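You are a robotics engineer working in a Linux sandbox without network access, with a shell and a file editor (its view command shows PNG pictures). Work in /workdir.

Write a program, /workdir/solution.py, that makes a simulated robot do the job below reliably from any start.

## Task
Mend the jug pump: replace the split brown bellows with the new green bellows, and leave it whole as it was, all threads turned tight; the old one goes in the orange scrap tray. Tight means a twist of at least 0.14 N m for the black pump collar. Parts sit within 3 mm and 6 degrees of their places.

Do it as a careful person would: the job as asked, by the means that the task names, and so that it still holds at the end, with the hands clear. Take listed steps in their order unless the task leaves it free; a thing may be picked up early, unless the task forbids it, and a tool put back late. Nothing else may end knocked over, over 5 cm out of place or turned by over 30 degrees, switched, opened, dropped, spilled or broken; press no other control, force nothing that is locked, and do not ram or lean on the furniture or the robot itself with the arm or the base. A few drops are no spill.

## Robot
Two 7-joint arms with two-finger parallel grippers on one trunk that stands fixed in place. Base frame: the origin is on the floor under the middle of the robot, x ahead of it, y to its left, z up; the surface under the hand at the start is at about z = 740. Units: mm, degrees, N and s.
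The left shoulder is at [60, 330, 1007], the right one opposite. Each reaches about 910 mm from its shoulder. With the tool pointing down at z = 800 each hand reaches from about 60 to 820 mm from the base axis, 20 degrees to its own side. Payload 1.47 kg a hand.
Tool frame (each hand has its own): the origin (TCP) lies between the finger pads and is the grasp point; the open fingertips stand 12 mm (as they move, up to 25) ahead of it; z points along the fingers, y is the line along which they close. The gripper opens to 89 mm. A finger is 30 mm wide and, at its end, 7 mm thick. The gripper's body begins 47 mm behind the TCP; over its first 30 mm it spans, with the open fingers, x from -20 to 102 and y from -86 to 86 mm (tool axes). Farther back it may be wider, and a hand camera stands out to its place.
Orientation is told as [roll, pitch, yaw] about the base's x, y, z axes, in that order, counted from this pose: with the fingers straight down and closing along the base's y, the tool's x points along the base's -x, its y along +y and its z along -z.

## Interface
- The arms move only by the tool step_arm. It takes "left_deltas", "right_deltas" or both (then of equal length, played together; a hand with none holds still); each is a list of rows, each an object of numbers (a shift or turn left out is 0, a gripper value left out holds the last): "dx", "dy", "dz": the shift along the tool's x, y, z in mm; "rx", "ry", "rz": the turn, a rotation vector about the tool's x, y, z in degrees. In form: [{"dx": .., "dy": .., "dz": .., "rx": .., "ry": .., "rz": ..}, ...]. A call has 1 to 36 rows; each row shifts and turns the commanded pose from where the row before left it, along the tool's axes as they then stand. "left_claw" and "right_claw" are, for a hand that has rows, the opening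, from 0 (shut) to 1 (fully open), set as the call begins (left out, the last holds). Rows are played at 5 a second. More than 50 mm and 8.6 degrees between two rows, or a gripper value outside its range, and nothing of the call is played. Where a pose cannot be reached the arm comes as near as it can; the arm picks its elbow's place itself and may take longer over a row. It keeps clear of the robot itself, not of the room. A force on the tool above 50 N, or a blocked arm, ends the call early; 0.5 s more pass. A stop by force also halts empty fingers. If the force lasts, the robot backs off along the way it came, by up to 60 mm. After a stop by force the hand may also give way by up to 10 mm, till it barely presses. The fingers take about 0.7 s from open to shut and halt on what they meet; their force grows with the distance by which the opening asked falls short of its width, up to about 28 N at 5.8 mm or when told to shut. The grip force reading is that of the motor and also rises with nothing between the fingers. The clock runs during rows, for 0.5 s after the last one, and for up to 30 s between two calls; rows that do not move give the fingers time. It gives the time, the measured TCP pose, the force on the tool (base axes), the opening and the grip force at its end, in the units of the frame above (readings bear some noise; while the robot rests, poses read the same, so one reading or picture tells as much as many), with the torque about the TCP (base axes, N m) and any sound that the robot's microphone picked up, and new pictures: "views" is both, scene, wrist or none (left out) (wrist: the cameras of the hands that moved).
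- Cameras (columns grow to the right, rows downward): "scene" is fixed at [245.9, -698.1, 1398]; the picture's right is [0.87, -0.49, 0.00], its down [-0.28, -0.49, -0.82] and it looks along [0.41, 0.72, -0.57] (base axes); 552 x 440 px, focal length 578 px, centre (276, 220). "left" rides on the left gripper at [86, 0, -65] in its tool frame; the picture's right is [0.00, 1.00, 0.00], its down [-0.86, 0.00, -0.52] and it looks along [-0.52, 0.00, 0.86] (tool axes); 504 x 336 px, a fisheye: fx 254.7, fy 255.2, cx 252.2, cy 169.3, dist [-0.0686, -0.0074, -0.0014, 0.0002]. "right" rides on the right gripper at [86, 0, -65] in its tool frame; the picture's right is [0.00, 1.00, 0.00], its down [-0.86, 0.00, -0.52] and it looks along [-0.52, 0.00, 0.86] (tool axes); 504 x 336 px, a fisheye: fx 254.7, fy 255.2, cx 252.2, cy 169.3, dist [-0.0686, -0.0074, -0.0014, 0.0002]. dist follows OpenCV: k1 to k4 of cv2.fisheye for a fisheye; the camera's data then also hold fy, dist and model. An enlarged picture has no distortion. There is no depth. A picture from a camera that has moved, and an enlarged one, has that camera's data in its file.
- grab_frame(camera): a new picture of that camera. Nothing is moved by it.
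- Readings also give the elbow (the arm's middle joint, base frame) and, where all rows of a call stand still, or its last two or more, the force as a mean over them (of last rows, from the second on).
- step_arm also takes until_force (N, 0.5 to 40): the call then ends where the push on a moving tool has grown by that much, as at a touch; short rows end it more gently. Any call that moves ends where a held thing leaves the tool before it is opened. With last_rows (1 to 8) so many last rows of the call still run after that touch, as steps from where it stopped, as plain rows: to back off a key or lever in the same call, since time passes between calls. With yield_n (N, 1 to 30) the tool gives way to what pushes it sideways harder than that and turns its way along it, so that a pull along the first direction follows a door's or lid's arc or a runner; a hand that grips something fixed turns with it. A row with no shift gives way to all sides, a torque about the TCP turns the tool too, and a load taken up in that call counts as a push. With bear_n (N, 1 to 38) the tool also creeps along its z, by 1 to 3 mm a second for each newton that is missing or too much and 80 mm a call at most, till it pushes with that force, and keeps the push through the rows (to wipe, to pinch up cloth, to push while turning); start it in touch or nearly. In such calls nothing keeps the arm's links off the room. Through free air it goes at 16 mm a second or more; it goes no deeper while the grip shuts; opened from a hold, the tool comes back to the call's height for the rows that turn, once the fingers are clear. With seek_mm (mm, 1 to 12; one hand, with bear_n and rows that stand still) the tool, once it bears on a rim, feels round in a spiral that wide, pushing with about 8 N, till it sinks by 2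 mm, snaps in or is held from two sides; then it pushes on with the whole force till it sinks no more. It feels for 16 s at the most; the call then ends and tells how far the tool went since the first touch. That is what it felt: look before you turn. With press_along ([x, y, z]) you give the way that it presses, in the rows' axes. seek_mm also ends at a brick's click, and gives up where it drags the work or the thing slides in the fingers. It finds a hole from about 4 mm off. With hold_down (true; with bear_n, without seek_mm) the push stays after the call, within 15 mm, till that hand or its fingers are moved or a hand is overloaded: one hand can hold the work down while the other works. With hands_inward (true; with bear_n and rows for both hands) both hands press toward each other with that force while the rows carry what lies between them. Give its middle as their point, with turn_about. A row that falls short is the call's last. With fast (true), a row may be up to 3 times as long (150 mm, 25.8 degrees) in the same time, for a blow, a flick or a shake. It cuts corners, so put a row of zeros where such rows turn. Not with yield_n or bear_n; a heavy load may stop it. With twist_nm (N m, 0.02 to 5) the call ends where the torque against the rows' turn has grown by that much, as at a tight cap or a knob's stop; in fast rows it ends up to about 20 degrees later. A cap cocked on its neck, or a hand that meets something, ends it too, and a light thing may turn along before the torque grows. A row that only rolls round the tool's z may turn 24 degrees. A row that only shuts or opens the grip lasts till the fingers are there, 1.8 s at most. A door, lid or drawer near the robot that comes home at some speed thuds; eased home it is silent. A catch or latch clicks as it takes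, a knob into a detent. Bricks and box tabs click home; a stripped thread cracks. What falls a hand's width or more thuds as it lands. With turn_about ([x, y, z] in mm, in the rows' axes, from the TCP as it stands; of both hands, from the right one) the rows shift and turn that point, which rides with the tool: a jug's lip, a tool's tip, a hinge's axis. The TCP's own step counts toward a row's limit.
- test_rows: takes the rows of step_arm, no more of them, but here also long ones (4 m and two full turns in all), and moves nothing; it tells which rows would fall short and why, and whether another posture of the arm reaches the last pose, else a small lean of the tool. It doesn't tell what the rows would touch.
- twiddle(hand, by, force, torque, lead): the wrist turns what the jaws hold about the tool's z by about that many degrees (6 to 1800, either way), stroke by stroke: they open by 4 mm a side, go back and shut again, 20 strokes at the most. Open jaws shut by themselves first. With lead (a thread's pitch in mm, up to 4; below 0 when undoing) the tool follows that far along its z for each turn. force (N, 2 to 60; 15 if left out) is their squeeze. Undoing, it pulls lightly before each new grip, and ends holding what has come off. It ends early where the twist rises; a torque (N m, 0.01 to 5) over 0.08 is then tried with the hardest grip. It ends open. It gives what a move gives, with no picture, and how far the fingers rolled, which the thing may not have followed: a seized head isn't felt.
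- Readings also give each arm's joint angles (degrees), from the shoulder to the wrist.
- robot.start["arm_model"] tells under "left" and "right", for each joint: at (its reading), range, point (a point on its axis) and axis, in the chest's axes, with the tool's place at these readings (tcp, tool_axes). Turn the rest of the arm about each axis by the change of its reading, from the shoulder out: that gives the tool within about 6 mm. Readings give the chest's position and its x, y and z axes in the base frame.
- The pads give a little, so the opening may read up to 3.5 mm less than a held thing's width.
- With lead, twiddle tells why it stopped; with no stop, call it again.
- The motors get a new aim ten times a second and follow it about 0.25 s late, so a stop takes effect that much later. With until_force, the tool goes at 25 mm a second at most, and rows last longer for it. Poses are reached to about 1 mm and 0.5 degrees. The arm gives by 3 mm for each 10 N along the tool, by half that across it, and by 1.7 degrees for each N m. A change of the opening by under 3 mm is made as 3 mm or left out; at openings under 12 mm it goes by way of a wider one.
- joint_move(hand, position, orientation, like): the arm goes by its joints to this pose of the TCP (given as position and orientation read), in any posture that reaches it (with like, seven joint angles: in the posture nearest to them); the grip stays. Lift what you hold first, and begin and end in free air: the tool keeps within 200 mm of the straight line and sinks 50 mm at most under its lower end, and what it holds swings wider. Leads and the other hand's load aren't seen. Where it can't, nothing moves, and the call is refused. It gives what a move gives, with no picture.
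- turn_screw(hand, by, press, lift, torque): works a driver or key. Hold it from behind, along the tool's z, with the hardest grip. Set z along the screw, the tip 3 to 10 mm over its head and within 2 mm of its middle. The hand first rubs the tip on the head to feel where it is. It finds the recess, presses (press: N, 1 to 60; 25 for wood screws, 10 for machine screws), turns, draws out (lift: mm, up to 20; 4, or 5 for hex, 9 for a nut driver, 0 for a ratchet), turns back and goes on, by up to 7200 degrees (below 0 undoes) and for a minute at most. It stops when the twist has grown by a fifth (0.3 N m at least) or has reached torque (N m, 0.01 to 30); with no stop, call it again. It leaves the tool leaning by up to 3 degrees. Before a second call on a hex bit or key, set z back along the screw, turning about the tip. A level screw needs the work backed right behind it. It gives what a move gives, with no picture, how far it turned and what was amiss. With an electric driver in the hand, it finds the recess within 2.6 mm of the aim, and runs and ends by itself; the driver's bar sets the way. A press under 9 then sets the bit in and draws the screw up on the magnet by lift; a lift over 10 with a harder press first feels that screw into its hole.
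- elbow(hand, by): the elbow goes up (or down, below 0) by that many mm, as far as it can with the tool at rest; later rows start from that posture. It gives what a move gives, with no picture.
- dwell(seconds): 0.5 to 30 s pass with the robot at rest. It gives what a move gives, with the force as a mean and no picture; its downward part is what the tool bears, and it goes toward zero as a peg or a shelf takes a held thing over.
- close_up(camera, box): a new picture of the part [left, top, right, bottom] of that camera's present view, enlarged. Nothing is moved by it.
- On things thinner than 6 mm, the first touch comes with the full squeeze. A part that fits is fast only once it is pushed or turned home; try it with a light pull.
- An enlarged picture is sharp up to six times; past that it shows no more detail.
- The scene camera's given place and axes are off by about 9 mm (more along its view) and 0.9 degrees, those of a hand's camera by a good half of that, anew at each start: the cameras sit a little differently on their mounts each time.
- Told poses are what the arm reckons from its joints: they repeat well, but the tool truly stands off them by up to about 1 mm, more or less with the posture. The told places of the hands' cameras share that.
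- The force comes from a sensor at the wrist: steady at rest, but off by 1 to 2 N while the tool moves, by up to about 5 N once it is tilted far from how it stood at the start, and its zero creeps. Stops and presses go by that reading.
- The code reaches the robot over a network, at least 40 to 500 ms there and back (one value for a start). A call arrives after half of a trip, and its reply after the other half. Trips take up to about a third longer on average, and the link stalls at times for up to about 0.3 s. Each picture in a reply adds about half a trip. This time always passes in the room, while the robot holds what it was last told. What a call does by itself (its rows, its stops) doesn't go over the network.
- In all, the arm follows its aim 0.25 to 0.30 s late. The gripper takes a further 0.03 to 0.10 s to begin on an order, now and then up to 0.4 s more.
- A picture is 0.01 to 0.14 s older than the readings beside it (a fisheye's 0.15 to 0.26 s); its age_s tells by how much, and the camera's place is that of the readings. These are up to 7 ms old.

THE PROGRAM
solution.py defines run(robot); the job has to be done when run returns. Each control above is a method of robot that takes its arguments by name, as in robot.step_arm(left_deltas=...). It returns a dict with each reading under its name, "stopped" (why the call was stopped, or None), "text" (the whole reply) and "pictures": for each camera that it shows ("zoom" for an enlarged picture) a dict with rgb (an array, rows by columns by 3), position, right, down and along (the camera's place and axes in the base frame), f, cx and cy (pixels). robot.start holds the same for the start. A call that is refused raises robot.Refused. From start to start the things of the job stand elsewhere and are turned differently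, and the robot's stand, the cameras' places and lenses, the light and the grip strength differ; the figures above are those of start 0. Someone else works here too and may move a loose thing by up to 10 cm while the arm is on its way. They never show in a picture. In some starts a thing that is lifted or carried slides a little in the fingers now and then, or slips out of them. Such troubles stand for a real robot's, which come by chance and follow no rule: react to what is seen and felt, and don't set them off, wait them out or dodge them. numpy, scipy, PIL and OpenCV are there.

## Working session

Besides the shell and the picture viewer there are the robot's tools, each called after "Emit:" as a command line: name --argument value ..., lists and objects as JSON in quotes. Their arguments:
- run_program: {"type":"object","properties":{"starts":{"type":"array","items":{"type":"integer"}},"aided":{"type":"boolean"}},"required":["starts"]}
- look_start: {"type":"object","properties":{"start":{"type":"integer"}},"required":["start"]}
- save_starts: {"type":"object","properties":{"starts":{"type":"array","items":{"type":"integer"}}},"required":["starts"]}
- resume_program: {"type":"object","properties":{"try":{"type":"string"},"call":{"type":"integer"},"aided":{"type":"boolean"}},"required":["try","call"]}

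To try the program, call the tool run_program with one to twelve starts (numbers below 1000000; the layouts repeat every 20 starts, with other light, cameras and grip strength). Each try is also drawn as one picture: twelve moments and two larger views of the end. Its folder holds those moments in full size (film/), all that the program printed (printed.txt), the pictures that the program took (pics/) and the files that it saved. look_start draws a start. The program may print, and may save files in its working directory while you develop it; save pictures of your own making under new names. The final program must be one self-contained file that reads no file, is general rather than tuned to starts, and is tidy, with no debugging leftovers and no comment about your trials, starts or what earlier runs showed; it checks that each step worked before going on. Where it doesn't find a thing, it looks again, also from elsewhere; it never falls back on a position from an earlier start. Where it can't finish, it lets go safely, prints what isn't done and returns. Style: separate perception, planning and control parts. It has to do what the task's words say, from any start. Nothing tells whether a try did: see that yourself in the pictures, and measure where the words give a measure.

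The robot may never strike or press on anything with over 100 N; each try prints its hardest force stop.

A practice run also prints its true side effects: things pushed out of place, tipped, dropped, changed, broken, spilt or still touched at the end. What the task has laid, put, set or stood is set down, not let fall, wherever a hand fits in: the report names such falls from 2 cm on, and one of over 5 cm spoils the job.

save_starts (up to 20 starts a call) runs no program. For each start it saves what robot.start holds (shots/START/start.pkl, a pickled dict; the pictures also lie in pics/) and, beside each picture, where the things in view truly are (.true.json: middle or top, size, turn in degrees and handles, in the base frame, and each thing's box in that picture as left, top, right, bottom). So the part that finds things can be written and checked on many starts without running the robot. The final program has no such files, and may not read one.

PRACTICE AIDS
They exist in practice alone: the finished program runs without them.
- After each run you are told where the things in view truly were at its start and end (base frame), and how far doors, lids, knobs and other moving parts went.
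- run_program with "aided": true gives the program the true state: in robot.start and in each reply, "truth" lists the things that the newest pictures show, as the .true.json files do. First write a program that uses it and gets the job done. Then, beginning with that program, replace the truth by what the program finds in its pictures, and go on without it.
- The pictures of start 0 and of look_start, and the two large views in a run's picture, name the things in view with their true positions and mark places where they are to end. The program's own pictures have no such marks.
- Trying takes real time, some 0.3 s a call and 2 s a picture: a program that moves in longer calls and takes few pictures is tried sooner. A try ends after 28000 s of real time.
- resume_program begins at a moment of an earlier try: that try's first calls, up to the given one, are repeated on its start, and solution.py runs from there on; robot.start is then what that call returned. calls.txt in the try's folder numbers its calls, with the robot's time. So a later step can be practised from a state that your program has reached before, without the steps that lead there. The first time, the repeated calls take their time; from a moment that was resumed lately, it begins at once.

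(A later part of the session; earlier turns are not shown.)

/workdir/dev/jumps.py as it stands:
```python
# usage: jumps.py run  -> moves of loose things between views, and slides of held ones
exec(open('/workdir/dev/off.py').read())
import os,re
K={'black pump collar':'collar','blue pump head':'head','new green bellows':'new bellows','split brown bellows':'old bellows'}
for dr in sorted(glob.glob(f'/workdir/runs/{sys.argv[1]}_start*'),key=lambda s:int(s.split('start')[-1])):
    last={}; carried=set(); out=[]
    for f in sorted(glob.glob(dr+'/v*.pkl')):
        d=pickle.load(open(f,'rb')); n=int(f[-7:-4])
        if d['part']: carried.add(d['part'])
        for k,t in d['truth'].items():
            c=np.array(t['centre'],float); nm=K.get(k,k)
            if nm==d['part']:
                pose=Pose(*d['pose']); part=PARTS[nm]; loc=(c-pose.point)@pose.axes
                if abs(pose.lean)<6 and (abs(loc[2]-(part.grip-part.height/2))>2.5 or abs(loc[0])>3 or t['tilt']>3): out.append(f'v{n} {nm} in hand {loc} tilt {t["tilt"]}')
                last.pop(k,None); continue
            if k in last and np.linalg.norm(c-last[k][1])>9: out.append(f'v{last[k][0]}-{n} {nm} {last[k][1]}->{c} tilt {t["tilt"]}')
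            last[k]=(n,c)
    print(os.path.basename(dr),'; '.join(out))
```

Emit:
run_program --starts '[1,4,5,13,14,15,16,17,18,19]' --aided true

```text
start 1: the program ran to its end; ended at 652 s after 387 calls; force stops 0; side effects: none; picture: runs/018_start1/film.png
truly, at the start (base frame, mm): white pump body middle [394.0, 43.0, 805.0], turned -101.0 degrees; new green bellows middle [533.0, 187.0, 780.0], turned 48.0 degrees; blue pump head middle [366.0, 48.0, 883.0], turned -101.0 degrees; black pump collar middle [366.0, 48.0, 861.0], turned -101.0 degrees; orange scrap tray top [488.0, -106.0, 752.0], turned -87.0 degrees; orange scrap tray middle [488.0, -106.0, 763.0], turned -87.0 degrees; teal drying board middle [449.0, 42.0, 744.0], turned -87.0 degrees; jug pump leaflet middle [717.0, -34.0, 873.0], turned -90.0 degrees
truly, at the end (base frame, mm): white pump body middle [394.0, 45.0, 805.0], turned -100.0 degrees; blue pump head middle [365.0, 51.0, 883.0], turned 21.0 degrees; black pump collar middle [365.0, 50.0, 861.0], turned -93.0 degrees; split brown bellows middle [485.0, -106.0, 784.0], turned -123.0 degrees; orange scrap tray top [488.0, -106.0, 752.0], turned -87.0 degrees; orange scrap tray middle [488.0, -106.0, 763.0], turned -87.0 degrees
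Setback: the fingers didn't get hold of the new bellows.
The pump is mended, and the old bellows is in the tray.

start 4: the program ran to its end; ended at 595 s after 363 calls; force stops 0; side effects: none; picture: runs/018_start4/film.png
truly, at the start (base frame, mm): white pump body middle [497.0, 51.0, 805.0], turned -125.0 degrees; new green bellows middle [518.0, 280.0, 759.0], turned 3.0 degrees; blue pump head middle [473.0, 68.0, 883.0], turned -125.0 degrees; black pump collar middle [473.0, 68.0, 861.0], turned -125.0 degrees; orange scrap tray top [535.0, -130.0, 752.0], turned -86.0 degrees; orange scrap tray middle [535.0, -130.0, 763.0], turned -86.0 degrees; teal drying board middle [496.0, 18.0, 744.0], turned -86.0 degrees
truly, at the end (base frame, mm): white pump body middle [495.0, 49.0, 805.0], turned -126.0 degrees; blue pump head middle [472.0, 66.0, 883.0], turned -167.0 degrees; black pump collar middle [472.0, 66.0, 861.0], turned -9.0 degrees; split brown bellows middle [533.0, -130.0, 784.0], turned -163.0 degrees; orange scrap tray top [535.0, -130.0, 752.0], turned -86.0 degrees; orange scrap tray middle [535.0, -130.0, 763.0], turned -86.0 degrees
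The pump is mended, and the old bellows is in the tray.

start 5: the program ran to its end; ended at 553 s after 337 calls; force stops 0; side effects: none; picture: runs/018_start5/film.png
truly, at the start (base frame, mm): white pump body middle [381.0, -38.0, 805.0], turned -111.0 degrees; new green bellows middle [488.0, 41.0, 780.0], turned -13.0 degrees; blue pump head middle [354.0, -28.0, 883.0], turned -111.0 degrees; black pump collar middle [354.0, -28.0, 861.0], turned -111.0 degrees; orange scrap tray top [432.0, -240.0, 752.0], turned -84.0 degrees; orange scrap tray middle [432.0, -240.0, 763.0], turned -84.0 degrees; teal drying board middle [387.0, -94.0, 744.0], turned -84.0 degrees; jug pump leaflet middle [697.0, -123.0, 873.0], turned -100.0 degrees
truly, at the end (base frame, mm): white pump body middle [381.0, -40.0, 805.0], turned -111.0 degrees; blue pump head middle [354.0, -30.0, 883.0], turned -108.0 degrees; black pump collar middle [354.0, -30.0, 861.0], turned -125.0 degrees; split brown bellows middle [431.0, -241.0, 784.0], turned -93.0 degrees; orange scrap tray top [432.0, -240.0, 752.0], turned -84.0 degrees; orange scrap tray middle [432.0, -240.0, 763.0], turned -84.0 degrees; teal drying board middle [388.0, -94.0, 744.0], turned -84.0 degrees
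The pump is mended, and the old bellows is in the tray.

start 13: the program ran to its end; ended at 621 s after 334 calls; force stops 0; side effects: none; picture: runs/018_start13/film.png
truly, at the start (base frame, mm): white pump body middle [459.0, 152.0, 805.0], turned -86.0 degrees; new green bellows middle [474.0, -53.0, 780.0], turned 73.0 degrees; blue pump head middle [430.0, 150.0, 883.0], turned -86.0 degrees; black pump collar middle [430.0, 150.0, 861.0], turned -86.0 degrees; orange scrap tray top [577.0, 9.0, 752.0], turned -95.0 degrees; teal drying board middle [505.0, -11.0, 744.0], turned -90.0 degrees
truly, at the end (base frame, mm): white pump body middle [460.0, 154.0, 805.0], turned -85.0 degrees; blue pump head middle [431.0, 151.0, 883.0], turned -25.0 degrees; black pump collar middle [431.0, 152.0, 861.0], turned -178.0 degrees; split brown bellows middle [577.0, 12.0, 784.0], turned -132.0 degrees; orange scrap tray top [577.0, 9.0, 752.0], turned -95.0 degrees
The pump is mended, and the old bellows is in the tray.

start 14: the program ran to its end; ended at 568 s after 347 calls; force stops 0; side effects: none; picture: runs/018_start14/film.png
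truly, at the start (base frame, mm): white pump body middle [436.0, 130.0, 805.0], turned -78.0 degrees; new green bellows middle [471.0, 292.0, 780.0], turned -75.0 degrees; blue pump head middle [408.0, 124.0, 883.0], turned -78.0 degrees; black pump collar middle [408.0, 124.0, 861.0], turned -78.0 degrees; orange scrap tray top [461.0, -45.0, 752.0], turned -93.0 degrees; orange scrap tray middle [461.0, -45.0, 763.0], turned -93.0 degrees; teal drying board middle [438.0, 106.0, 744.0], turned -93.0 degrees; jug pump leaflet middle [773.0, -3.0, 873.0], turned -73.0 degrees
truly, at the end (base frame, mm): white pump body middle [436.0, 128.0, 805.0], turned -79.0 degrees; blue pump head middle [407.0, 122.0, 883.0], turned 55.0 degrees; black pump collar middle [408.0, 122.0, 861.0], turned 24.0 degrees; split brown bellows middle [458.0, -44.0, 784.0], turned -112.0 degrees; orange scrap tray top [461.0, -45.0, 752.0], turned -93.0 degrees; teal drying board middle [439.0, 106.0, 744.0], turned -93.0 degrees
The pump is mended, and the old bellows is in the tray.

start 15: the program ran to its end; ended at 563 s after 331 calls; force stops 0; side effects: none; picture: runs/018_start15/film.png
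truly, at the start (base frame, mm): white pump body middle [332.0, 77.0, 805.0], turned -59.0 degrees; new green bellows middle [386.0, 254.0, 780.0], turned 11.0 degrees; blue pump head middle [307.0, 62.0, 883.0], turned -59.0 degrees; black pump collar middle [307.0, 62.0, 861.0], turned -59.0 degrees; orange scrap tray top [389.0, -107.0, 752.0], turned -92.0 degrees; orange scrap tray middle [389.0, -107.0, 763.0], turned -92.0 degrees; teal drying board middle [364.0, 44.0, 744.0], turned -92.0 degrees; jug pump leaflet middle [678.0, -50.0, 873.0], turned -106.0 degrees
truly, at the end (base frame, mm): white pump body middle [330.0, 77.0, 805.0], turned -58.0 degrees; new green bellows middle [307.0, 62.0, 855.0], turned -5.0 degrees; blue pump head middle [302.0, 199.0, 768.0], turned -53.0 degrees; black pump collar middle [302.0, 199.0, 758.0], turned -30.0 degrees; split brown bellows middle [388.0, -106.0, 784.0], turned -84.0 degrees; orange scrap tray top [389.0, -107.0, 752.0], turned -92.0 degrees; orange scrap tray middle [389.0, -107.0, 763.0], turned -92.0 degrees
Setback: the collar didn't come to rest.
Stopped, as the collar isn't to be seen. Not done: bring the collar to the pump; screw the collar tight.

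start 16: the program ran to its end; ended at 571 s after 355 calls; force stops 0; side effects: none; picture: runs/018_start16/film.png
truly, at the start (base frame, mm): white pump body middle [369.0, 29.0, 805.0], turned -69.0 degrees; new green bellows middle [327.0, 124.0, 780.0], turned -69.0 degrees; blue pump head middle [341.0, 19.0, 883.0], turned -69.0 degrees; black pump collar middle [341.0, 19.0, 861.0], turned -69.0 degrees; orange scrap tray top [422.0, -139.0, 752.0], turned -86.0 degrees; orange scrap tray middle [422.0, -139.0, 763.0], turned -86.0 degrees; teal drying board middle [383.0, 8.0, 744.0], turned -86.0 degrees
truly, at the end (base frame, mm): white pump body middle [370.0, 30.0, 805.0], turned -69.0 degrees; blue pump head middle [343.0, 19.0, 883.0], turned 38.0 degrees; black pump collar middle [343.0, 19.0, 861.0], turned -73.0 degrees; split brown bellows middle [419.0, -140.0, 784.0], turned -73.0 degrees; orange scrap tray top [423.0, -139.0, 752.0], turned -86.0 degrees; orange scrap tray middle [423.0, -139.0, 763.0], turned -86.0 degrees
The pump is mended, and the old bellows is in the tray.

start 17: the program ran to its end; ended at 627 s after 343 calls; force stops 0; side effects: none; picture: runs/018_start17/film.png
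truly, at the start (base frame, mm): white pump body middle [406.0, 104.0, 805.0], turned -99.0 degrees; new green bellows middle [521.0, 149.0, 780.0], turned 177.0 degrees; blue pump head middle [378.0, 108.0, 883.0], turned -99.0 degrees; black pump collar middle [378.0, 108.0, 861.0], turned -99.0 degrees; orange scrap tray top [488.0, -34.0, 752.0], turned -90.0 degrees; orange scrap tray middle [488.0, -34.0, 763.0], turned -90.0 degrees; teal drying board middle [457.0, 116.0, 744.0], turned -90.0 degrees
truly, at the end (base frame, mm): white pump body middle [405.0, 102.0, 805.0], turned -101.0 degrees; blue pump head middle [377.0, 107.0, 883.0], turned -98.0 degrees; black pump collar middle [377.0, 107.0, 861.0], turned -32.0 degrees; split brown bellows middle [490.0, -32.0, 784.0], turned -121.0 degrees; orange scrap tray top [487.0, -34.0, 752.0], turned -90.0 degrees; teal drying board middle [457.0, 116.0, 744.0], turned -90.0 degrees
The pump is mended, and the old bellows is in the tray.

start 18: the program ran to its end; ended at 619 s after 370 calls; force stops 0; side effects: none; picture: runs/018_start18/film.png
truly, at the start (base frame, mm): white pump body middle [381.0, -104.0, 805.0], turned -43.0 degrees; new green bellows middle [477.0, 119.0, 780.0], turned -33.0 degrees; blue pump head middle [361.0, -126.0, 883.0], turned -43.0 degrees; black pump collar middle [361.0, -126.0, 861.0], turned -43.0 degrees; orange scrap tray top [428.0, -244.0, 752.0], turned -86.0 degrees; orange scrap tray middle [428.0, -244.0, 763.0], turned -86.0 degrees; teal drying board middle [388.0, -96.0, 744.0], turned -86.0 degrees; jug pump leaflet middle [706.0, -137.0, 873.0], turned -83.0 degrees
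truly, at the end (base frame, mm): white pump body middle [382.0, -101.0, 805.0], turned -43.0 degrees; blue pump head middle [362.0, -122.0, 883.0], turned -63.0 degrees; black pump collar middle [363.0, -122.0, 861.0], turned 44.0 degrees; split brown bellows middle [428.0, -245.0, 784.0], turned -5.0 degrees; orange scrap tray top [428.0, -244.0, 752.0], turned -86.0 degrees; orange scrap tray middle [428.0, -244.0, 763.0], turned -86.0 degrees; teal drying board middle [388.0, -96.0, 744.0], turned -86.0 degrees
Setback: the left arm refused a move (it found no way there; nothing moved).
Setback: the left arm refused a move (it found no way there; nothing moved).
The pump is mended, and the old bellows is in the tray.

start 19: the program ran to its end; ended at 472 s after 240 calls; force stops 0; side effects: none; picture: runs/018_start19/film.png
truly, at the start (base frame, mm): white pump body middle [440.0, -138.0, 805.0], turned -27.0 degrees; new green bellows middle [598.0, -159.0, 780.0], turned 99.0 degrees; blue pump head middle [427.0, -163.0, 883.0], turned -27.0 degrees; black pump collar middle [427.0, -163.0, 861.0], turned -27.0 degrees; orange scrap tray top [519.0, -294.0, 752.0], turned -86.0 degrees; teal drying board middle [478.0, -147.0, 744.0], turned -86.0 degrees; orange scrap tray middle [519.0, -294.0, 763.0], turned -86.0 degrees; jug pump leaflet middle [803.0, -62.0, 873.0], turned -93.0 degrees
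truly, at the end (base frame, mm): white pump body middle [440.0, -138.0, 805.0], turned -27.0 degrees; new green bellows middle [598.0, -159.0, 780.0], turned 99.0 degrees; blue pump head middle [427.0, -163.0, 883.0], turned -27.0 degrees; black pump collar middle [427.0, -163.0, 861.0], turned -27.0 degrees; orange scrap tray top [519.0, -294.0, 752.0], turned -86.0 degrees; orange scrap tray middle [519.0, -294.0, 763.0], turned -86.0 degrees; teal drying board middle [478.0, -147.0, 744.0], turned -86.0 degrees
Setback: the left arm refused a move (it found no way there; nothing moved).
Setback: the left arm refused a move (it found no way there; nothing moved).
Setback: the left arm refused a move (it found no way there; nothing moved).
Setback: the left arm refused a move (it found no way there; nothing moved).
Setback: the left arm refused a move (it found no way there; nothing moved).
Setback: the left arm refused a move (it found no way there; nothing moved).
Setback: the left arm refused a move (it found no way there; nothing moved).
Setback: the left arm refused a move (it found no way there; nothing moved).
Setback: the left arm refused a move (it found no way there; nothing moved).
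Setback: the left arm refused a move (it found no way there; nothing moved).
Setback: the left arm refused a move (it found no way there; nothing moved).
Setback: the left arm refused a move (it found no way there; nothing moved).
Setback: the left arm refused a move (it found no way there; nothing moved).
Setback: the left arm refused a move (it found no way there; nothing moved).
Setback: the left arm refused a move (it found no way there; nothing moved).
Setback: the left arm refused a move (it found no way there; nothing moved).
Stopped, as it has been tried too often. Not done: bring the collar to the board; bring the head to the board; bring the old bellows to the tray; bring the new bellows to the pump; bring the head to the pump; bring the collar to the pump; screw the collar tight.
```

```bash
cd /workdir/runs; sed -n '/take head pump/,$p' 018_start15/log.txt | grep -v '^   turn' | cut -c1-210 | head -50; cd ../dev; python3 jumps.py 018
```

```text
> take head pump c197 t 327.9
  look 25 c200 l [447.6 169.6 837.8] -82/0 pump [-1.6 -1.0] col [-1.7 0.2 -0.0] 0 hea [-0.7 -1.1 -1.0] 0 0.1s
> put left pump c206 t 342.1
  look 26 c210 l [289.1 98.0 941.9] -68/0 pump [0.2 -1.0] col [-0.1 0.2 -0.0] 0 HELD hea [0.1 -0.0 29.9] tilt 0.0 err [1.0 0.3 2.0] true tilt 1 0.1s
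   fitted new bellows [-0.6 -1.8 0.0]
   c213 l [306.0 60.9 892.5] F [0.1 -0.2 0.6] Tz 0.01 w 44.4 stopped in row 16 (left hand): TOUCH | 
  look 27 c217 l [306.5 61.2 960.0] -68/0 pump [0.2 -1.0] col [0.3 -4.3 -0.0] 0 0.1s
   fitted head [-1.1 0.3 -0.0]
> take collar pump c217 t 359.3
  look 28 c220 l [303.8 198.0 831.4] 32/-0 pump [0.5 -1.7] col [0.4 -0.0 -0.0] 0 0.2s
> put left pump c226 t 373.9
  look 29 c230 l [272.9 39.3 948.9] 33/1 pump [1.0 -0.8] HELD col [3.1 0.0 14.9] tilt 4.3 err [4.2 -0.3 -8.0] true tilt 0 old [0.4 -1.6 -0.0] 0 0.2s
   fitted head [-1.7 0.2 -0.0]
   c233 l [303.0 58.3 902.4] F [0.1 -0.2 -0.8] Tz 0.01 w 57.6 stopped in row 13 (left hand): TOUCH | 
   c237 l [304.2 58.5 884.7] F [0.5 0.2 0.1] Tz 0.0 w 57.6 stopped in row 9 (left hand): TOUCH | 
   c241 l [302.1 58.7 883.9] F [0.7 0.1 -0.6] Tz 0.0 w 57.6 stopped in row 4 (left hand): TOUCH | 
   c245 l [304.5 60.4 882.0] F [0.7 -0.3 -0.1] Tz 0.01 w 57.6 stopped in row 4 (left hand): TOUCH | 
   c249 l [303.1 58.0 884.0] F [0.2 0.2 -0.3] Tz 0.0 w 57.6 stopped in row 3 (left hand): TOUCH | 
   c253 l [303.2 60.4 887.9] F [0.2 -0.2 -0.1] Tz 0.01 w 57.6 stopped in row 2 (left hand): TOUCH | 
   c257 l [304.5 58.1 888.1] F [0.4 0.1 -0.4] Tz 0.0 w 57.6 stopped in row 3 (left hand): TOUCH | 
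Setback: the collar didn't come to rest.
> put left pump c261 t 417.5
  look 30 c264 l [298.6 196.4 787.7] 52/5 HELD col [3.1 0.0 14.9] tilt 0.0 err [4.4 0.0 -7.8] true tilt 6 0.3s
   c267 l [298.7 195.6 773.0] F [-0.2 -0.2 -0.3] Tz 0.0 w 57.6 stopped in row 4 (left hand): TOUCH | 
  look 31 c271 l [299.6 195.5 828.2] 52/5 pump [-0.6 -1.6] 0.2s
> search collar c271 t 431.4
   pick_out v31 collar ('board', '[299.2 196.1 758.0]', '[0.0 0.0 1.0]') true ([299.0, 196.0, 758.0], 0)
> take collar pump c271 t 431.4
  look 32 c273 l [299.6 195.8 831.6] 31/-0 pump [0.2 -2.6] old [-0.5 -75.6 -12.0] 0 0.3s
> search collar c273 t 435.2
   pick_out v32 collar ('board', '[299.3 196.0 758.0]', '[0.0 0.0 1.0]') true ([299.0, 196.0, 758.0], 0)
> take old bellows tray c273 t 435.2
  look 33 c276 r [388.1 -182.0 866.8] 84/0 old [1.1 -1.2 -0.0] 0 0.1s
> take collar pump c276 t 443.2
  look 34 c279 l [300.3 196.3 831.4] 30/0 pump [0.4 -2.0] old [-1.4 -76.9 -12.0] 0 0.3s
> search collar c279 t 450.0
   pick_out v34 collar ('board', '[299.4 196.1 758.0]', '[0.0 0.0 1.0]') true ([299.0, 196.0, 758.0], 0)
> take old bellows tray c279 t 450.0
  look 35 c282 r [387.4 -183.6 866.6] 84/0 old [1.0 -0.8 -0.0] 0 0.1s
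> take collar pump c282 t 457.6
  look 36 c285 l [300.0 195.9 831.1] 31/-0 pump [0.1 -2.2] col [0.2 0.1 0.0] 0 old [0.0 -75.3 -12.0] 0 0.3s
> put left board c291 t 473.2
  look 37 c293 l [302.1 199.2 796.5] 32/-0 pump [0.5 -2.0] HELD col [-0.8 -0.0 23.6] tilt 0.1 err [0.2 0.4 0.1] true tilt 0 0.2s
   c296 l [302.7 198.9 771.2] F [-0.1 -0.4 0.2] Tz 0.01 w 57.6 stopped in row 8 (left hand): TOUCH | 
  look 38 c300 l [302.4 199.1 828.2] 32/0 pump [-1.8 -11.6] old [-0.2 -81.6 -12.0] 0 0.2s
> search collar c300 t 485.1
   pick_out v38 collar ('board', '[302.1 198.3 758.0]', '[0.0 0.0 1.0]') true ([302.0, 199.0, 758.0], 0)
> take old bellows tray c300 t 485.1
  look 39 c303 r [387.9 -188.2 866.4] 83/0 old [1.0 -1.3 -0.0] 0 0.1s
> take collar pump c303 t 492.8
018_start1 v26-27 new bellows [533. 187. 780.]->[549.  91. 767.] tilt 90
018_start4 v21-22 new bellows [518. 280. 759.]->[545. 340. 759.] tilt 90
018_start5 
018_start13 
018_start14 v26-27 head [468. 210. 768.]->[477. 275. 768.] tilt 0
018_start15 v14 collar in hand [0.3 0.1 9.4] tilt 1; v29-30 head [305.  62. 883.]->[299. 197. 783.] tilt 2; v30 collar in hand [-0.4 -0.1 12.7] tilt 6; v30-31 head [299. 197. 783.]->[299. 196. 768.] tilt 0
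018_start16 v24-25 head [459. -12. 768.]->[400. -31. 768.] tilt 0
018_start17 
018_start18 v17 head in hand [-0.2  0.2 12.9] tilt 4
018_start19 
```

```bash
cd /workdir/runs; grep -v 'look\|turn' 018_start19/log.txt | cut -c1-200 | head -14; sed -n '20,50p' 018_start19/calls.txt | cut -c1-150 | tr '\n' ';'; echo; grep -B3 -A4 'refused' 018_start18/log.txt | cut -c1-200; grep -h holder\  018_start*/log.txt | grep -v turn | cut -c1-120
```

```text
 studied left mount [-1.49, 1.43, 3.83, -0.18, -0.45, 0.39] pump [426.4 -163.1 748.0] 62.0 true [426.8 -163.8 805.0] 63.0
 studied right mount [-1.03, 3.27, -5.7, -0.02, 0.05, 0.19] pump [425.3 -164.5 748.0] 62.0 true [426.8 -163.8 805.0] 63.0
> unscrew c31 t 66.8
> hold_pump c31 t 66.8
Setback: the left arm refused a move (it found no way there; nothing moved).
> unscrew c39 t 97.5
> hold_pump c39 t 97.5
Setback: the left arm refused a move (it found no way there; nothing moved).
> unscrew c46 t 122.3
> hold_pump c46 t 122.3
Setback: the left arm refused a move (it found no way there; nothing moved).
> unscrew c53 t 147.5
> hold_pump c53 t 147.5
Setback: the left arm refused a move (it found no way there; nothing moved).
20 38.8 s step_arm;21 42.2 s step_arm;22 43.4 s step_arm;23 48.0 s step_arm;24 51.3 s step_arm;25 52.6 s step_arm;26 56.1 s step_arm;27 57.4 s step_arm;28 60.8 s step_arm;29 62.0 s step_arm;30 65.5 s step_arm;31 66.8 s step_arm;32 73.9 s step_arm;33 76.8 s joint_move;34 78.4 s joint_move;35 80.1 s joint_move;36 81.8 s joint_move;37 83.5 s joint_move;38 85.1 s step_arm;39 86.5 s step_arm;40 88.0 s joint_move;41 90.3 s joint_move;42 91.8 s joint_move;43 93.3 s joint_move;44 97.5 s joint_move;45 101.3 s joint_move;46 103.0 s joint_move;47 105.3 s joint_move;48 106.8 s joint_move;49 108.5 s joint_move;50 110.1 s step_arm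;
 studied right mount [0.5, 6.94, 3.31, -0.5, 0.34, -0.06] pump [360.5 -125.4 748.0] 46.0 true [361.2 -125.2 805.0] 47.0
> unscrew c31 t 60.1
> hold_pump c31 t 60.1
Setback: the left arm refused a move (it found no way there; nothing moved).
> unscrew c39 t 86.8
> hold_pump c39 t 86.8
  look 11 c47 l [325.5 -125.1 947.9] 1/86 pump [-0.8 -0.7] new [-2.1 -2.2 -0.0] 0 0.2s
  look 12 c49 l [325.7 -126.6 812.3] 1/86 pump [-0.8 -0.3] new [-1.8 -2.7 -0.0] 0 0.1s
--
   fitted collar [0.1 -0.1 0.3]
> screw_tight c251 t 419.6
> hold_pump c251 t 419.6
Setback: the left arm refused a move (it found no way there; nothing moved).
> screw_tight c259 t 445.6
> hold_pump c259 t 445.6
  look 31 c267 l [327.3 -123.9 948.0] 1/86 pump [-1.2 0.2] old [0.5 -1.9 -0.0] 0 0.1s
  look 32 c269 l [327.0 -124.7 812.5] 1/86 pump [-1.4 0.9] old [1.1 -1.3 0.0] 0 0.1s
  holder right side 8 facing -10 q [24.2 50.8 51.7 140.8 -130.7 114.9 155.4] w 55.6
  holder right side 8 facing -10 q [24.3 51.0 51.7 140.8 -131.0 115.2 155.2] w 55.6
  holder right side 2 facing 2 q [34.4 58.5 45.2 112.7 -130.3 106.9 144.3] w 55.5
  holder right side 2 facing 2 q [34.3 58.3 45.4 112.8 -130.3 106.7 144.1] w 55.5
  holder right side 10 facing 10 q [28.6 53.4 46.9 126.4 -136.0 105.8 148.0] w 55.5
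  holder right side 10 facing 10 q [28.4 53.3 46.9 126.6 -136.0 105.8 148.0] w 55.5
  holder right side 21 facing 30 q [27.4 47.8 52.0 148.8 -135.9 113.9 157.0] w 55.2
  holder right side 11 facing 20 q [21.4 48.9 53.8 149.1 -131.2 116.9 158.4] w 54.8
  holder right side 2 facing 20 q [25.2 53.2 55.1 141.9 -122.0 121.8 159.1] w 55.5
  holder right side -1 facing -10 q [34.1 57.0 49.7 121.6 -123.1 115.2 149.6] w 55.2
  holder right side -1 facing -10 q [34.2 57.7 50.0 121.4 -123.3 116.5 150.1] w 55.2
  holder left side 1 facing 46 q [38.5 58.7 49.2 117.8 -121.4 117.0 149.2] w 55.5
  holder left side 1 facing 46 q [37.8 58.6 49.7 118.5 -121.5 117.1 149.4] w 55.5
  holder right side -25 facing -34 q [35.0 62.6 44.1 100.1 -112.2 117.3 146.5] w 54.8
  holder right side -25 facing -34 q [35.3 62.8 44.0 100.0 -111.9 117.8 146.5] w 55.1
  holder left side -4 facing -22 q [24.6 52.6 53.9 141.4 -125.0 120.0 157.8] w 55.6
  holder left side -4 facing -22 q [24.6 52.0 53.7 141.6 -125.5 118.9 157.5] w 55.6
```

```bash
cd /workdir/dev; wc -l src/*; cat build.sh; cat src/00_head.py; cat hook.py
```

```text
  239 src/00_head.py
  430 src/20_perception.py
  422 src/30_planning.py
  633 src/40_control.py
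 1724 total
#!/bin/bash
cd /workdir/dev
cat src/*.py > /workdir/solution.py
[ "$1" = dev ] && cat hook.py >> /workdir/solution.py
python3 -m py_compile /workdir/solution.py && python3 -m pyflakes /workdir/solution.py 2>/dev/null; wc -l /workdir/solution.py
"""Mend the jug pump: swap its split bellows for the new one and screw it shut again.

One hand holds the pump's body while the other unscrews the collar. The collar and
the head are laid on the board, the old bellows goes in the tray, the new one in the
pump, and the head and the collar go back. Lengths are in mm, angles in degrees.

The file has four parts: geometry, perception, planning and control.
"""
import contextlib
import copy
import itertools
import warnings
from dataclasses import dataclass, field
from typing import NamedTuple

import cv2
import numpy as np
from scipy.optimize import least_squares
from scipy.spatial.transform import Rotation

# ======================================================================================
# Geometry, and what is known of the things
# ======================================================================================

UP = np.array([0.0, 0.0, 1.0])
TOOL_DOWN = np.diag([-1.0, 1.0, -1.0])


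def heading(angle):
    return np.array([np.cos(np.radians(angle)), np.sin(np.radians(angle)), 0.0])


def bearing(vector):
    return float(np.degrees(np.arctan2(vector[1], vector[0])))


def wrap(angle):
    return (angle + 180.0) % 360.0 - 180.0


def unit(vector):
    return vector / np.maximum(np.linalg.norm(vector, axis=-1, keepdims=True), 1e-9)


def at_height(point, z):
    return np.array([point[0], point[1], z], float)


def apart(a, b):
    """The distance between two points as seen from above."""
    return float(np.hypot(a[0] - b[0], a[1] - b[1]))


def spin(vector):
    """The matrix of a rotation vector."""
    return Rotation.from_rotvec(vector, degrees=True).as_matrix()


def spin_of(matrix):
    return Rotation.from_matrix(matrix).as_rotvec(degrees=True)


class Pose(NamedTuple):
    """A tool pose whose fingers close along a level line.

    At no lean the fingers point down and the camera stands out toward `side`; a lean
    of 90 makes them point toward `side`, with the camera on top.
    """
    point: np.ndarray
    side: float
    lean: float = 0.0

    @property
    def axes(self):
        cos, sin = np.cos(np.radians(self.lean)), np.sin(np.radians(self.lean))
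        x, z = heading(self.side) * cos + UP * sin, heading(self.side) * sin - UP * cos
        return np.column_stack([x, np.cross(z, x), z])

    def shifted(self, by):
        return self._replace(point=self.point + by)

    def raised_to(self, z):
        return self._replace(point=at_height(self.point, z))

    def toward(self, other, share):
        return Pose(*(a + (b - a) * share for a, b in zip(self, other)))


def fingertip_lead(opening):
    """How far the fingertips stand ahead of the TCP."""
    return float(np.interp(opening, (0, 38, 57, 76, 89), (25, 24, 21.5, 17, 12)))


class Part(NamedTuple):
    """A round part of the pump."""
    name: str
    colour: str
    profile: tuple      # (height, radius) pairs of its outline, from the foot up
    width: float        # where the fingers take it
    grip: float         # the TCP's height over its foot when they do
    seat: float         # its foot's height over the pump's foot when it is fitted

    @property
    def height(self):
        return self.profile[-1][0]

    @property
    def radius(self):
        return max(radius for _, radius in self.profile)


FOLDS = tuple((6 + 3.55 * count, 14.5 if count % 2 else 19) for count in range(13))
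BELLOWS_PROFILE = ((0, 17.5), (1.5, 19), *FOLDS, (62.5, 19), (64, 17))
COLLAR = Part("collar", "black", ((0, 28.7), (20, 28.7)), 57.5, 23.5, 103)
HEAD = Part("head", "blue", ((0, 24.3), (3, 24.3), (3.01, 22.5), (33, 22.5), (38, 19)), 45, 30, 115)
OLD = Part("old bellows", "brown", BELLOWS_PROFILE, 38, 66.5, 75)
NEW = Part("new bellows", "green", BELLOWS_PROFILE, 38, 66.5, 75)
PARTS = (COLLAR, HEAD, OLD, NEW)     # as they sit on the pump, from the outside in

BODY_HEIGHT, BODY_WIDTH, BODY_RADIUS = 115.0, 56.0, 34.0
SPOUT_REACH, SPOUT_HEIGHT = 86.0, 82.0
THREAD_PITCH, THREAD_LENGTH = 3.0, 6.0
TRAY_SIZE, TRAY_FLOOR = np.array([100.0, 120.0, 30.0]), 4.0
BOARD_SIZE = np.array([280.0, 440.0, 8.0])
TABLE_Z = 740.0
BOARD_Z = TABLE_Z + BOARD_SIZE[2]


class Placed(NamedTuple):
    """Where a round part is: the middle of its foot, and its axis from foot to top."""
    foot: np.ndarray
    axis: np.ndarray = UP

    @property
    def tilt(self):
        return float(np.degrees(np.arccos(np.clip(self.axis[2], -1.0, 1.0))))

    @property
    def stands(self):
        return self.tilt < 25

    @property
    def lies(self):
        return abs(self.tilt - 90) < 45

    def middle(self, part):
        return self.foot + self.axis * part.height / 2

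    def top(self, part):
        half = abs(self.axis[2]) * part.height / 2 + np.hypot(*self.axis[:2]) * part.radius
        return self.middle(part)[2] + half

    def within(self, pose):
        """The same, in the axes of a tool at this pose."""
        return Placed((self.foot - pose.point) @ pose.axes, self.axis @ pose.axes)

    def carried(self, pose):
        """From the axes of a tool at this pose back into the base's."""
        return Placed(pose.point + pose.axes @ self.foot, pose.axes @ self.axis)

    def balls(self, part):
        """The part's bulk as balls (x, y, z, radius)."""
        end = min(part.radius / 2, part.height / 2)
        return np.array([(*(self.foot + self.axis * along), part.radius + 1)
                         for along in np.linspace(end, part.height - end, 4)])


class Flat(NamedTuple):
    """Where a level thing is: the middle of its foot, and the way that it faces."""
    foot: np.ndarray
    facing: float

    @property
    def axes(self):
        return np.column_stack([heading(self.facing), heading(self.facing + 90), UP])

    def local(self, points):
        return (points - self.foot) @ self.axes


@dataclass
class Layout:
    """What is believed to be where. The pump faces the way of its spout."""
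    board: Flat = None
    tray: Flat = None
    pump: Flat = None
    fitted: dict = field(default_factory=dict)      # part: its foot's height over the pump's
    loose: dict = field(default_factory=dict)       # part: where it is placed
    tight: bool = False                             # whether the collar has been screwed on again

    def seat(self, part):
        return self.pump.foot + UP * self.fitted.get(part, part.seat)

    def whereabouts(self, part):
        return self.loose.get(part) or Placed(self.seat(part))

    @property
    def outermost(self):
        """The part that has to come off the pump first, if any is on it."""
        return next((part for part in PARTS if part in self.fitted), None)

    @property
    def pump_top(self):
        tops = [seat + part.height for part, seat in self.fitted.items()]
        return self.pump.foot[2] + max([BODY_HEIGHT, *tops])

    def pump_balls(self):
        return np.array([(*at_height(self.pump.foot, z), BODY_RADIUS - 3)
                         for z in np.linspace(self.pump.foot[2] + 15, self.pump_top - 15, 7)])

    def forget(self, part):
        self.fitted.pop(part, None)
        self.loose.pop(part, None)

    def place_of(self, part):
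        """Whether a part is on the "pump", in the "tray" or on the "board"; None if it isn't known."""
        if part in self.loose:
            return "tray" if self.ground(self.loose[part].middle(part)) > BOARD_Z else "board"
        return "pump" if part in self.fitted else None

    def ground(self, point):
        """The height of whatever a thing at this place would stand on."""
        for flat, size, z in ((self.tray, TRAY_SIZE, BOARD_Z + TRAY_FLOOR),
                              (self.board, BOARD_SIZE, BOARD_Z)):
            if flat and np.all(np.abs(flat.local(point)[:2]) < size[:2] / 2):
                return z
        return TABLE_Z

    def on_ground(self, point):
        return at_height(point, self.ground(point))


class Setback(Exception):
    """Something went otherwise than planned, and the step has to be begun anew."""


class Unfinished(Exception):
    """The job can't be brought to its end."""



# ---------------- DEV HOOK ----------------
import pickle as _pk, time as _time, builtins as _b
_LOG = open('log.txt', 'w')
def print(*a):
    _b.print(*a, file=_LOG, flush=True)
    if not str(a[0]).startswith((' ', '>')): _b.print(*a)
np.set_printoptions(precision=1, suppress=True, linewidth=200)
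_N = [0]; _T = {}; _CALLS=[0]
_KEY = {'black pump collar': COLLAR, 'blue pump head': HEAD, 'new green bellows': NEW, 'split brown bellows': OLD}
def _truth(readings):
    T = {}
    for t in readings.get('truth') or []:
        if 'centre' in t: T[t['name']] = t
    return T
def _pump(T):
    b = T.get('white pump body')
    return None if b is None else np.array(b['centre'], float) - heading(b['yaw'] + 90) * 29
def _f(v): return '[' + ' '.join('%.1f' % x for x in np.ravel(v)) + ']'
_view = Cell.view
def view(self, hand):
    v = _view(self, hand); _N[0] += 1
    _T.clear(); _T.update(_truth(self.readings))
    _pk.dump(dict(picture=v.picture, axes=v.tool_axes, mount=v.mount, gains=hand.gains, blockers=v.blockers, truth=dict(_T), hand=hand.name,
                  pose=tuple(hand.pose), part=hand.part and hand.part.name, held=hand.part and tuple(hand.held), width=hand.width,
                  fitted={p.name: s for p, s in self.layout.fitted.items()}, pump=self.layout.pump and tuple(self.layout.pump),
                  board=self.layout.board and tuple(self.layout.board), tray=self.layout.tray and tuple(self.layout.tray),
                  loose={p.name: tuple(q) for p, q in self.layout.loose.items()}), open('v%03d.pkl' % _N[0], 'wb'))
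    return v
Cell.view = view
_look = Cell.look
def look(self, hand, *a, **k):
    t0 = _time.process_time(); v = _look(self, hand, *a, **k); L = self.layout
    o = ['  look', _N[0], 'c%d' % _CALLS[0], hand.name[0], _f(hand.point), '%.0f/%.0f' % (hand.pose.side, hand.pose.lean)]
    P = _pump(_T)
    if 'pump' in self.seen: o += ['pump', _f(L.pump.foot[:2] - (0 if P is None else P[:2]))]
    for name, part in _KEY.items():
        t = _T.get(name); c = np.array(t['centre']) if t else 0
        if part in self.seen and part in L.loose: o += [part.name[:3], _f(L.loose[part].middle(part) - c), '%.0f' % L.loose[part].tilt]
        if part is hand.part:
            w = hand.held.carried(hand.pose); o += ['HELD', part.name[:3], _f(hand.held.foot), 'tilt %.1f' % w.tilt]
            if t: o += ['err', _f((w.middle(part) - c) @ hand.axes), 'true tilt', t['tilt']]
    print(*o, '%.1fs' % (_time.process_time() - t0))
    return v
Cell.look = look
_study = Cell.study_pump
def study(self, hand):
    _study(self, hand); P = _pump(_T)
    print(' studied', hand.name, 'mount', np.round(hand.mount, 2).tolist(), 'pump', _f(self.layout.pump.foot), self.layout.pump.facing,
          '' if P is None else 'true %s %s' % (_f(P), _T['white pump body']['yaw'] + 90))
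Cell.study_pump = study
_play = Hand.play
def play(self, rows, **k):
    r = _play(self, rows, **k); _CALLS[0] += 1
    ex = [l for l in self.readings['text'].split('\n') if l and not l.startswith(('left_', 'right_', 'time', 'chest', 'stopped', 'picture'))]
    ex = [l for l in ex if 'joints allow' not in l]
    if r or any(w in self.readings['text'] for w in ('thud', 'crack', 'click', 'short', 'reach', 'sound')):
        print('   c%d' % _CALLS[0], self.name[0], _f(self.point), 'F', _f(self.reading('wrist_force')), 'Tz', self.twist, 'w', self.width, (self.readings['stopped'] or '').replace('the force on the tool changed by as much as was asked','TOUCH').replace('the torque grew by the amount asked','TWIST').split('; the commanded')[0][:150], '|', ' / '.join(ex)[:200])
    return r
Hand.play = play
_swing = Hand.swing
def swing(self, postures, goal):
    _swing(self, postures, goal); _CALLS[0] += len(postures)
Hand.swing = swing

def _wrap(cls, name, after=None):
    f = getattr(cls, name)
    def g(self, *a, **k):
        cell = self if isinstance(self, Cell) else self.cell
        print('>', name, *[getattr(x, 'name', x) for x in a if not isinstance(x, (Pose, Placed, float, View))], 'c%d' % _CALLS[0], 't', cell.readings['time'])
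        r = f(self, *a, **k)
        if after: after(self, cell, *a)
        return r
    setattr(cls, name, g)
def _held(self, cell):
    h = self.holder; print('  holder', h.name, 'side %.0f' % h.hold.side, 'facing %.0f' % cell.layout.pump.facing, 'q', _f(h.joints), 'w', h.width)
for c, n in ((Porter, 'take'), (Porter, 'examine'), (Porter, 'put'), (Fitter, 'unscrew'), (Fitter, 'screw_tight'), (Cell, 'search')): _wrap(c, n)
_wrap(Fitter, 'hold_pump', _held)
_turn = Fitter.turn
def turn(self, hand, side, strain, **k):
    r = _turn(self, hand, side, strain, **k)
    print('   turn %.1f seat %.2f z %.1f Tz %.2f Fz %.1f' % (hand.aim.side, self.layout.fitted[COLLAR], hand.point[2] - 771.5, hand.twist, hand.lift), r, 'holder z', self.holder.point[2]); return r
Fitter.turn = turn
_conf = Cell.confirm
def confirm(self, thing, view):
    r = _conf(self, thing, view)
    if thing in self.layout.fitted and r: print('   fitted', thing.name, _f(r.foot - self.layout.seat(thing)))
    return r
Cell.confirm = confirm
_po = Cell.pick_out
def pick_out(self, part, view):
    r = _po(self, part, view); t = _T.get({p: k for k, p in _KEY.items()}[part])
    w = self.layout.whereabouts(part) if r else None
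    print('   pick_out v%d' % _N[0], part.name, r and (self.layout.place_of(part), _f(w.middle(part)), _f(w.axis)), 'true', t and (t['centre'], t['tilt'])); return r
Cell.pick_out = pick_out
```

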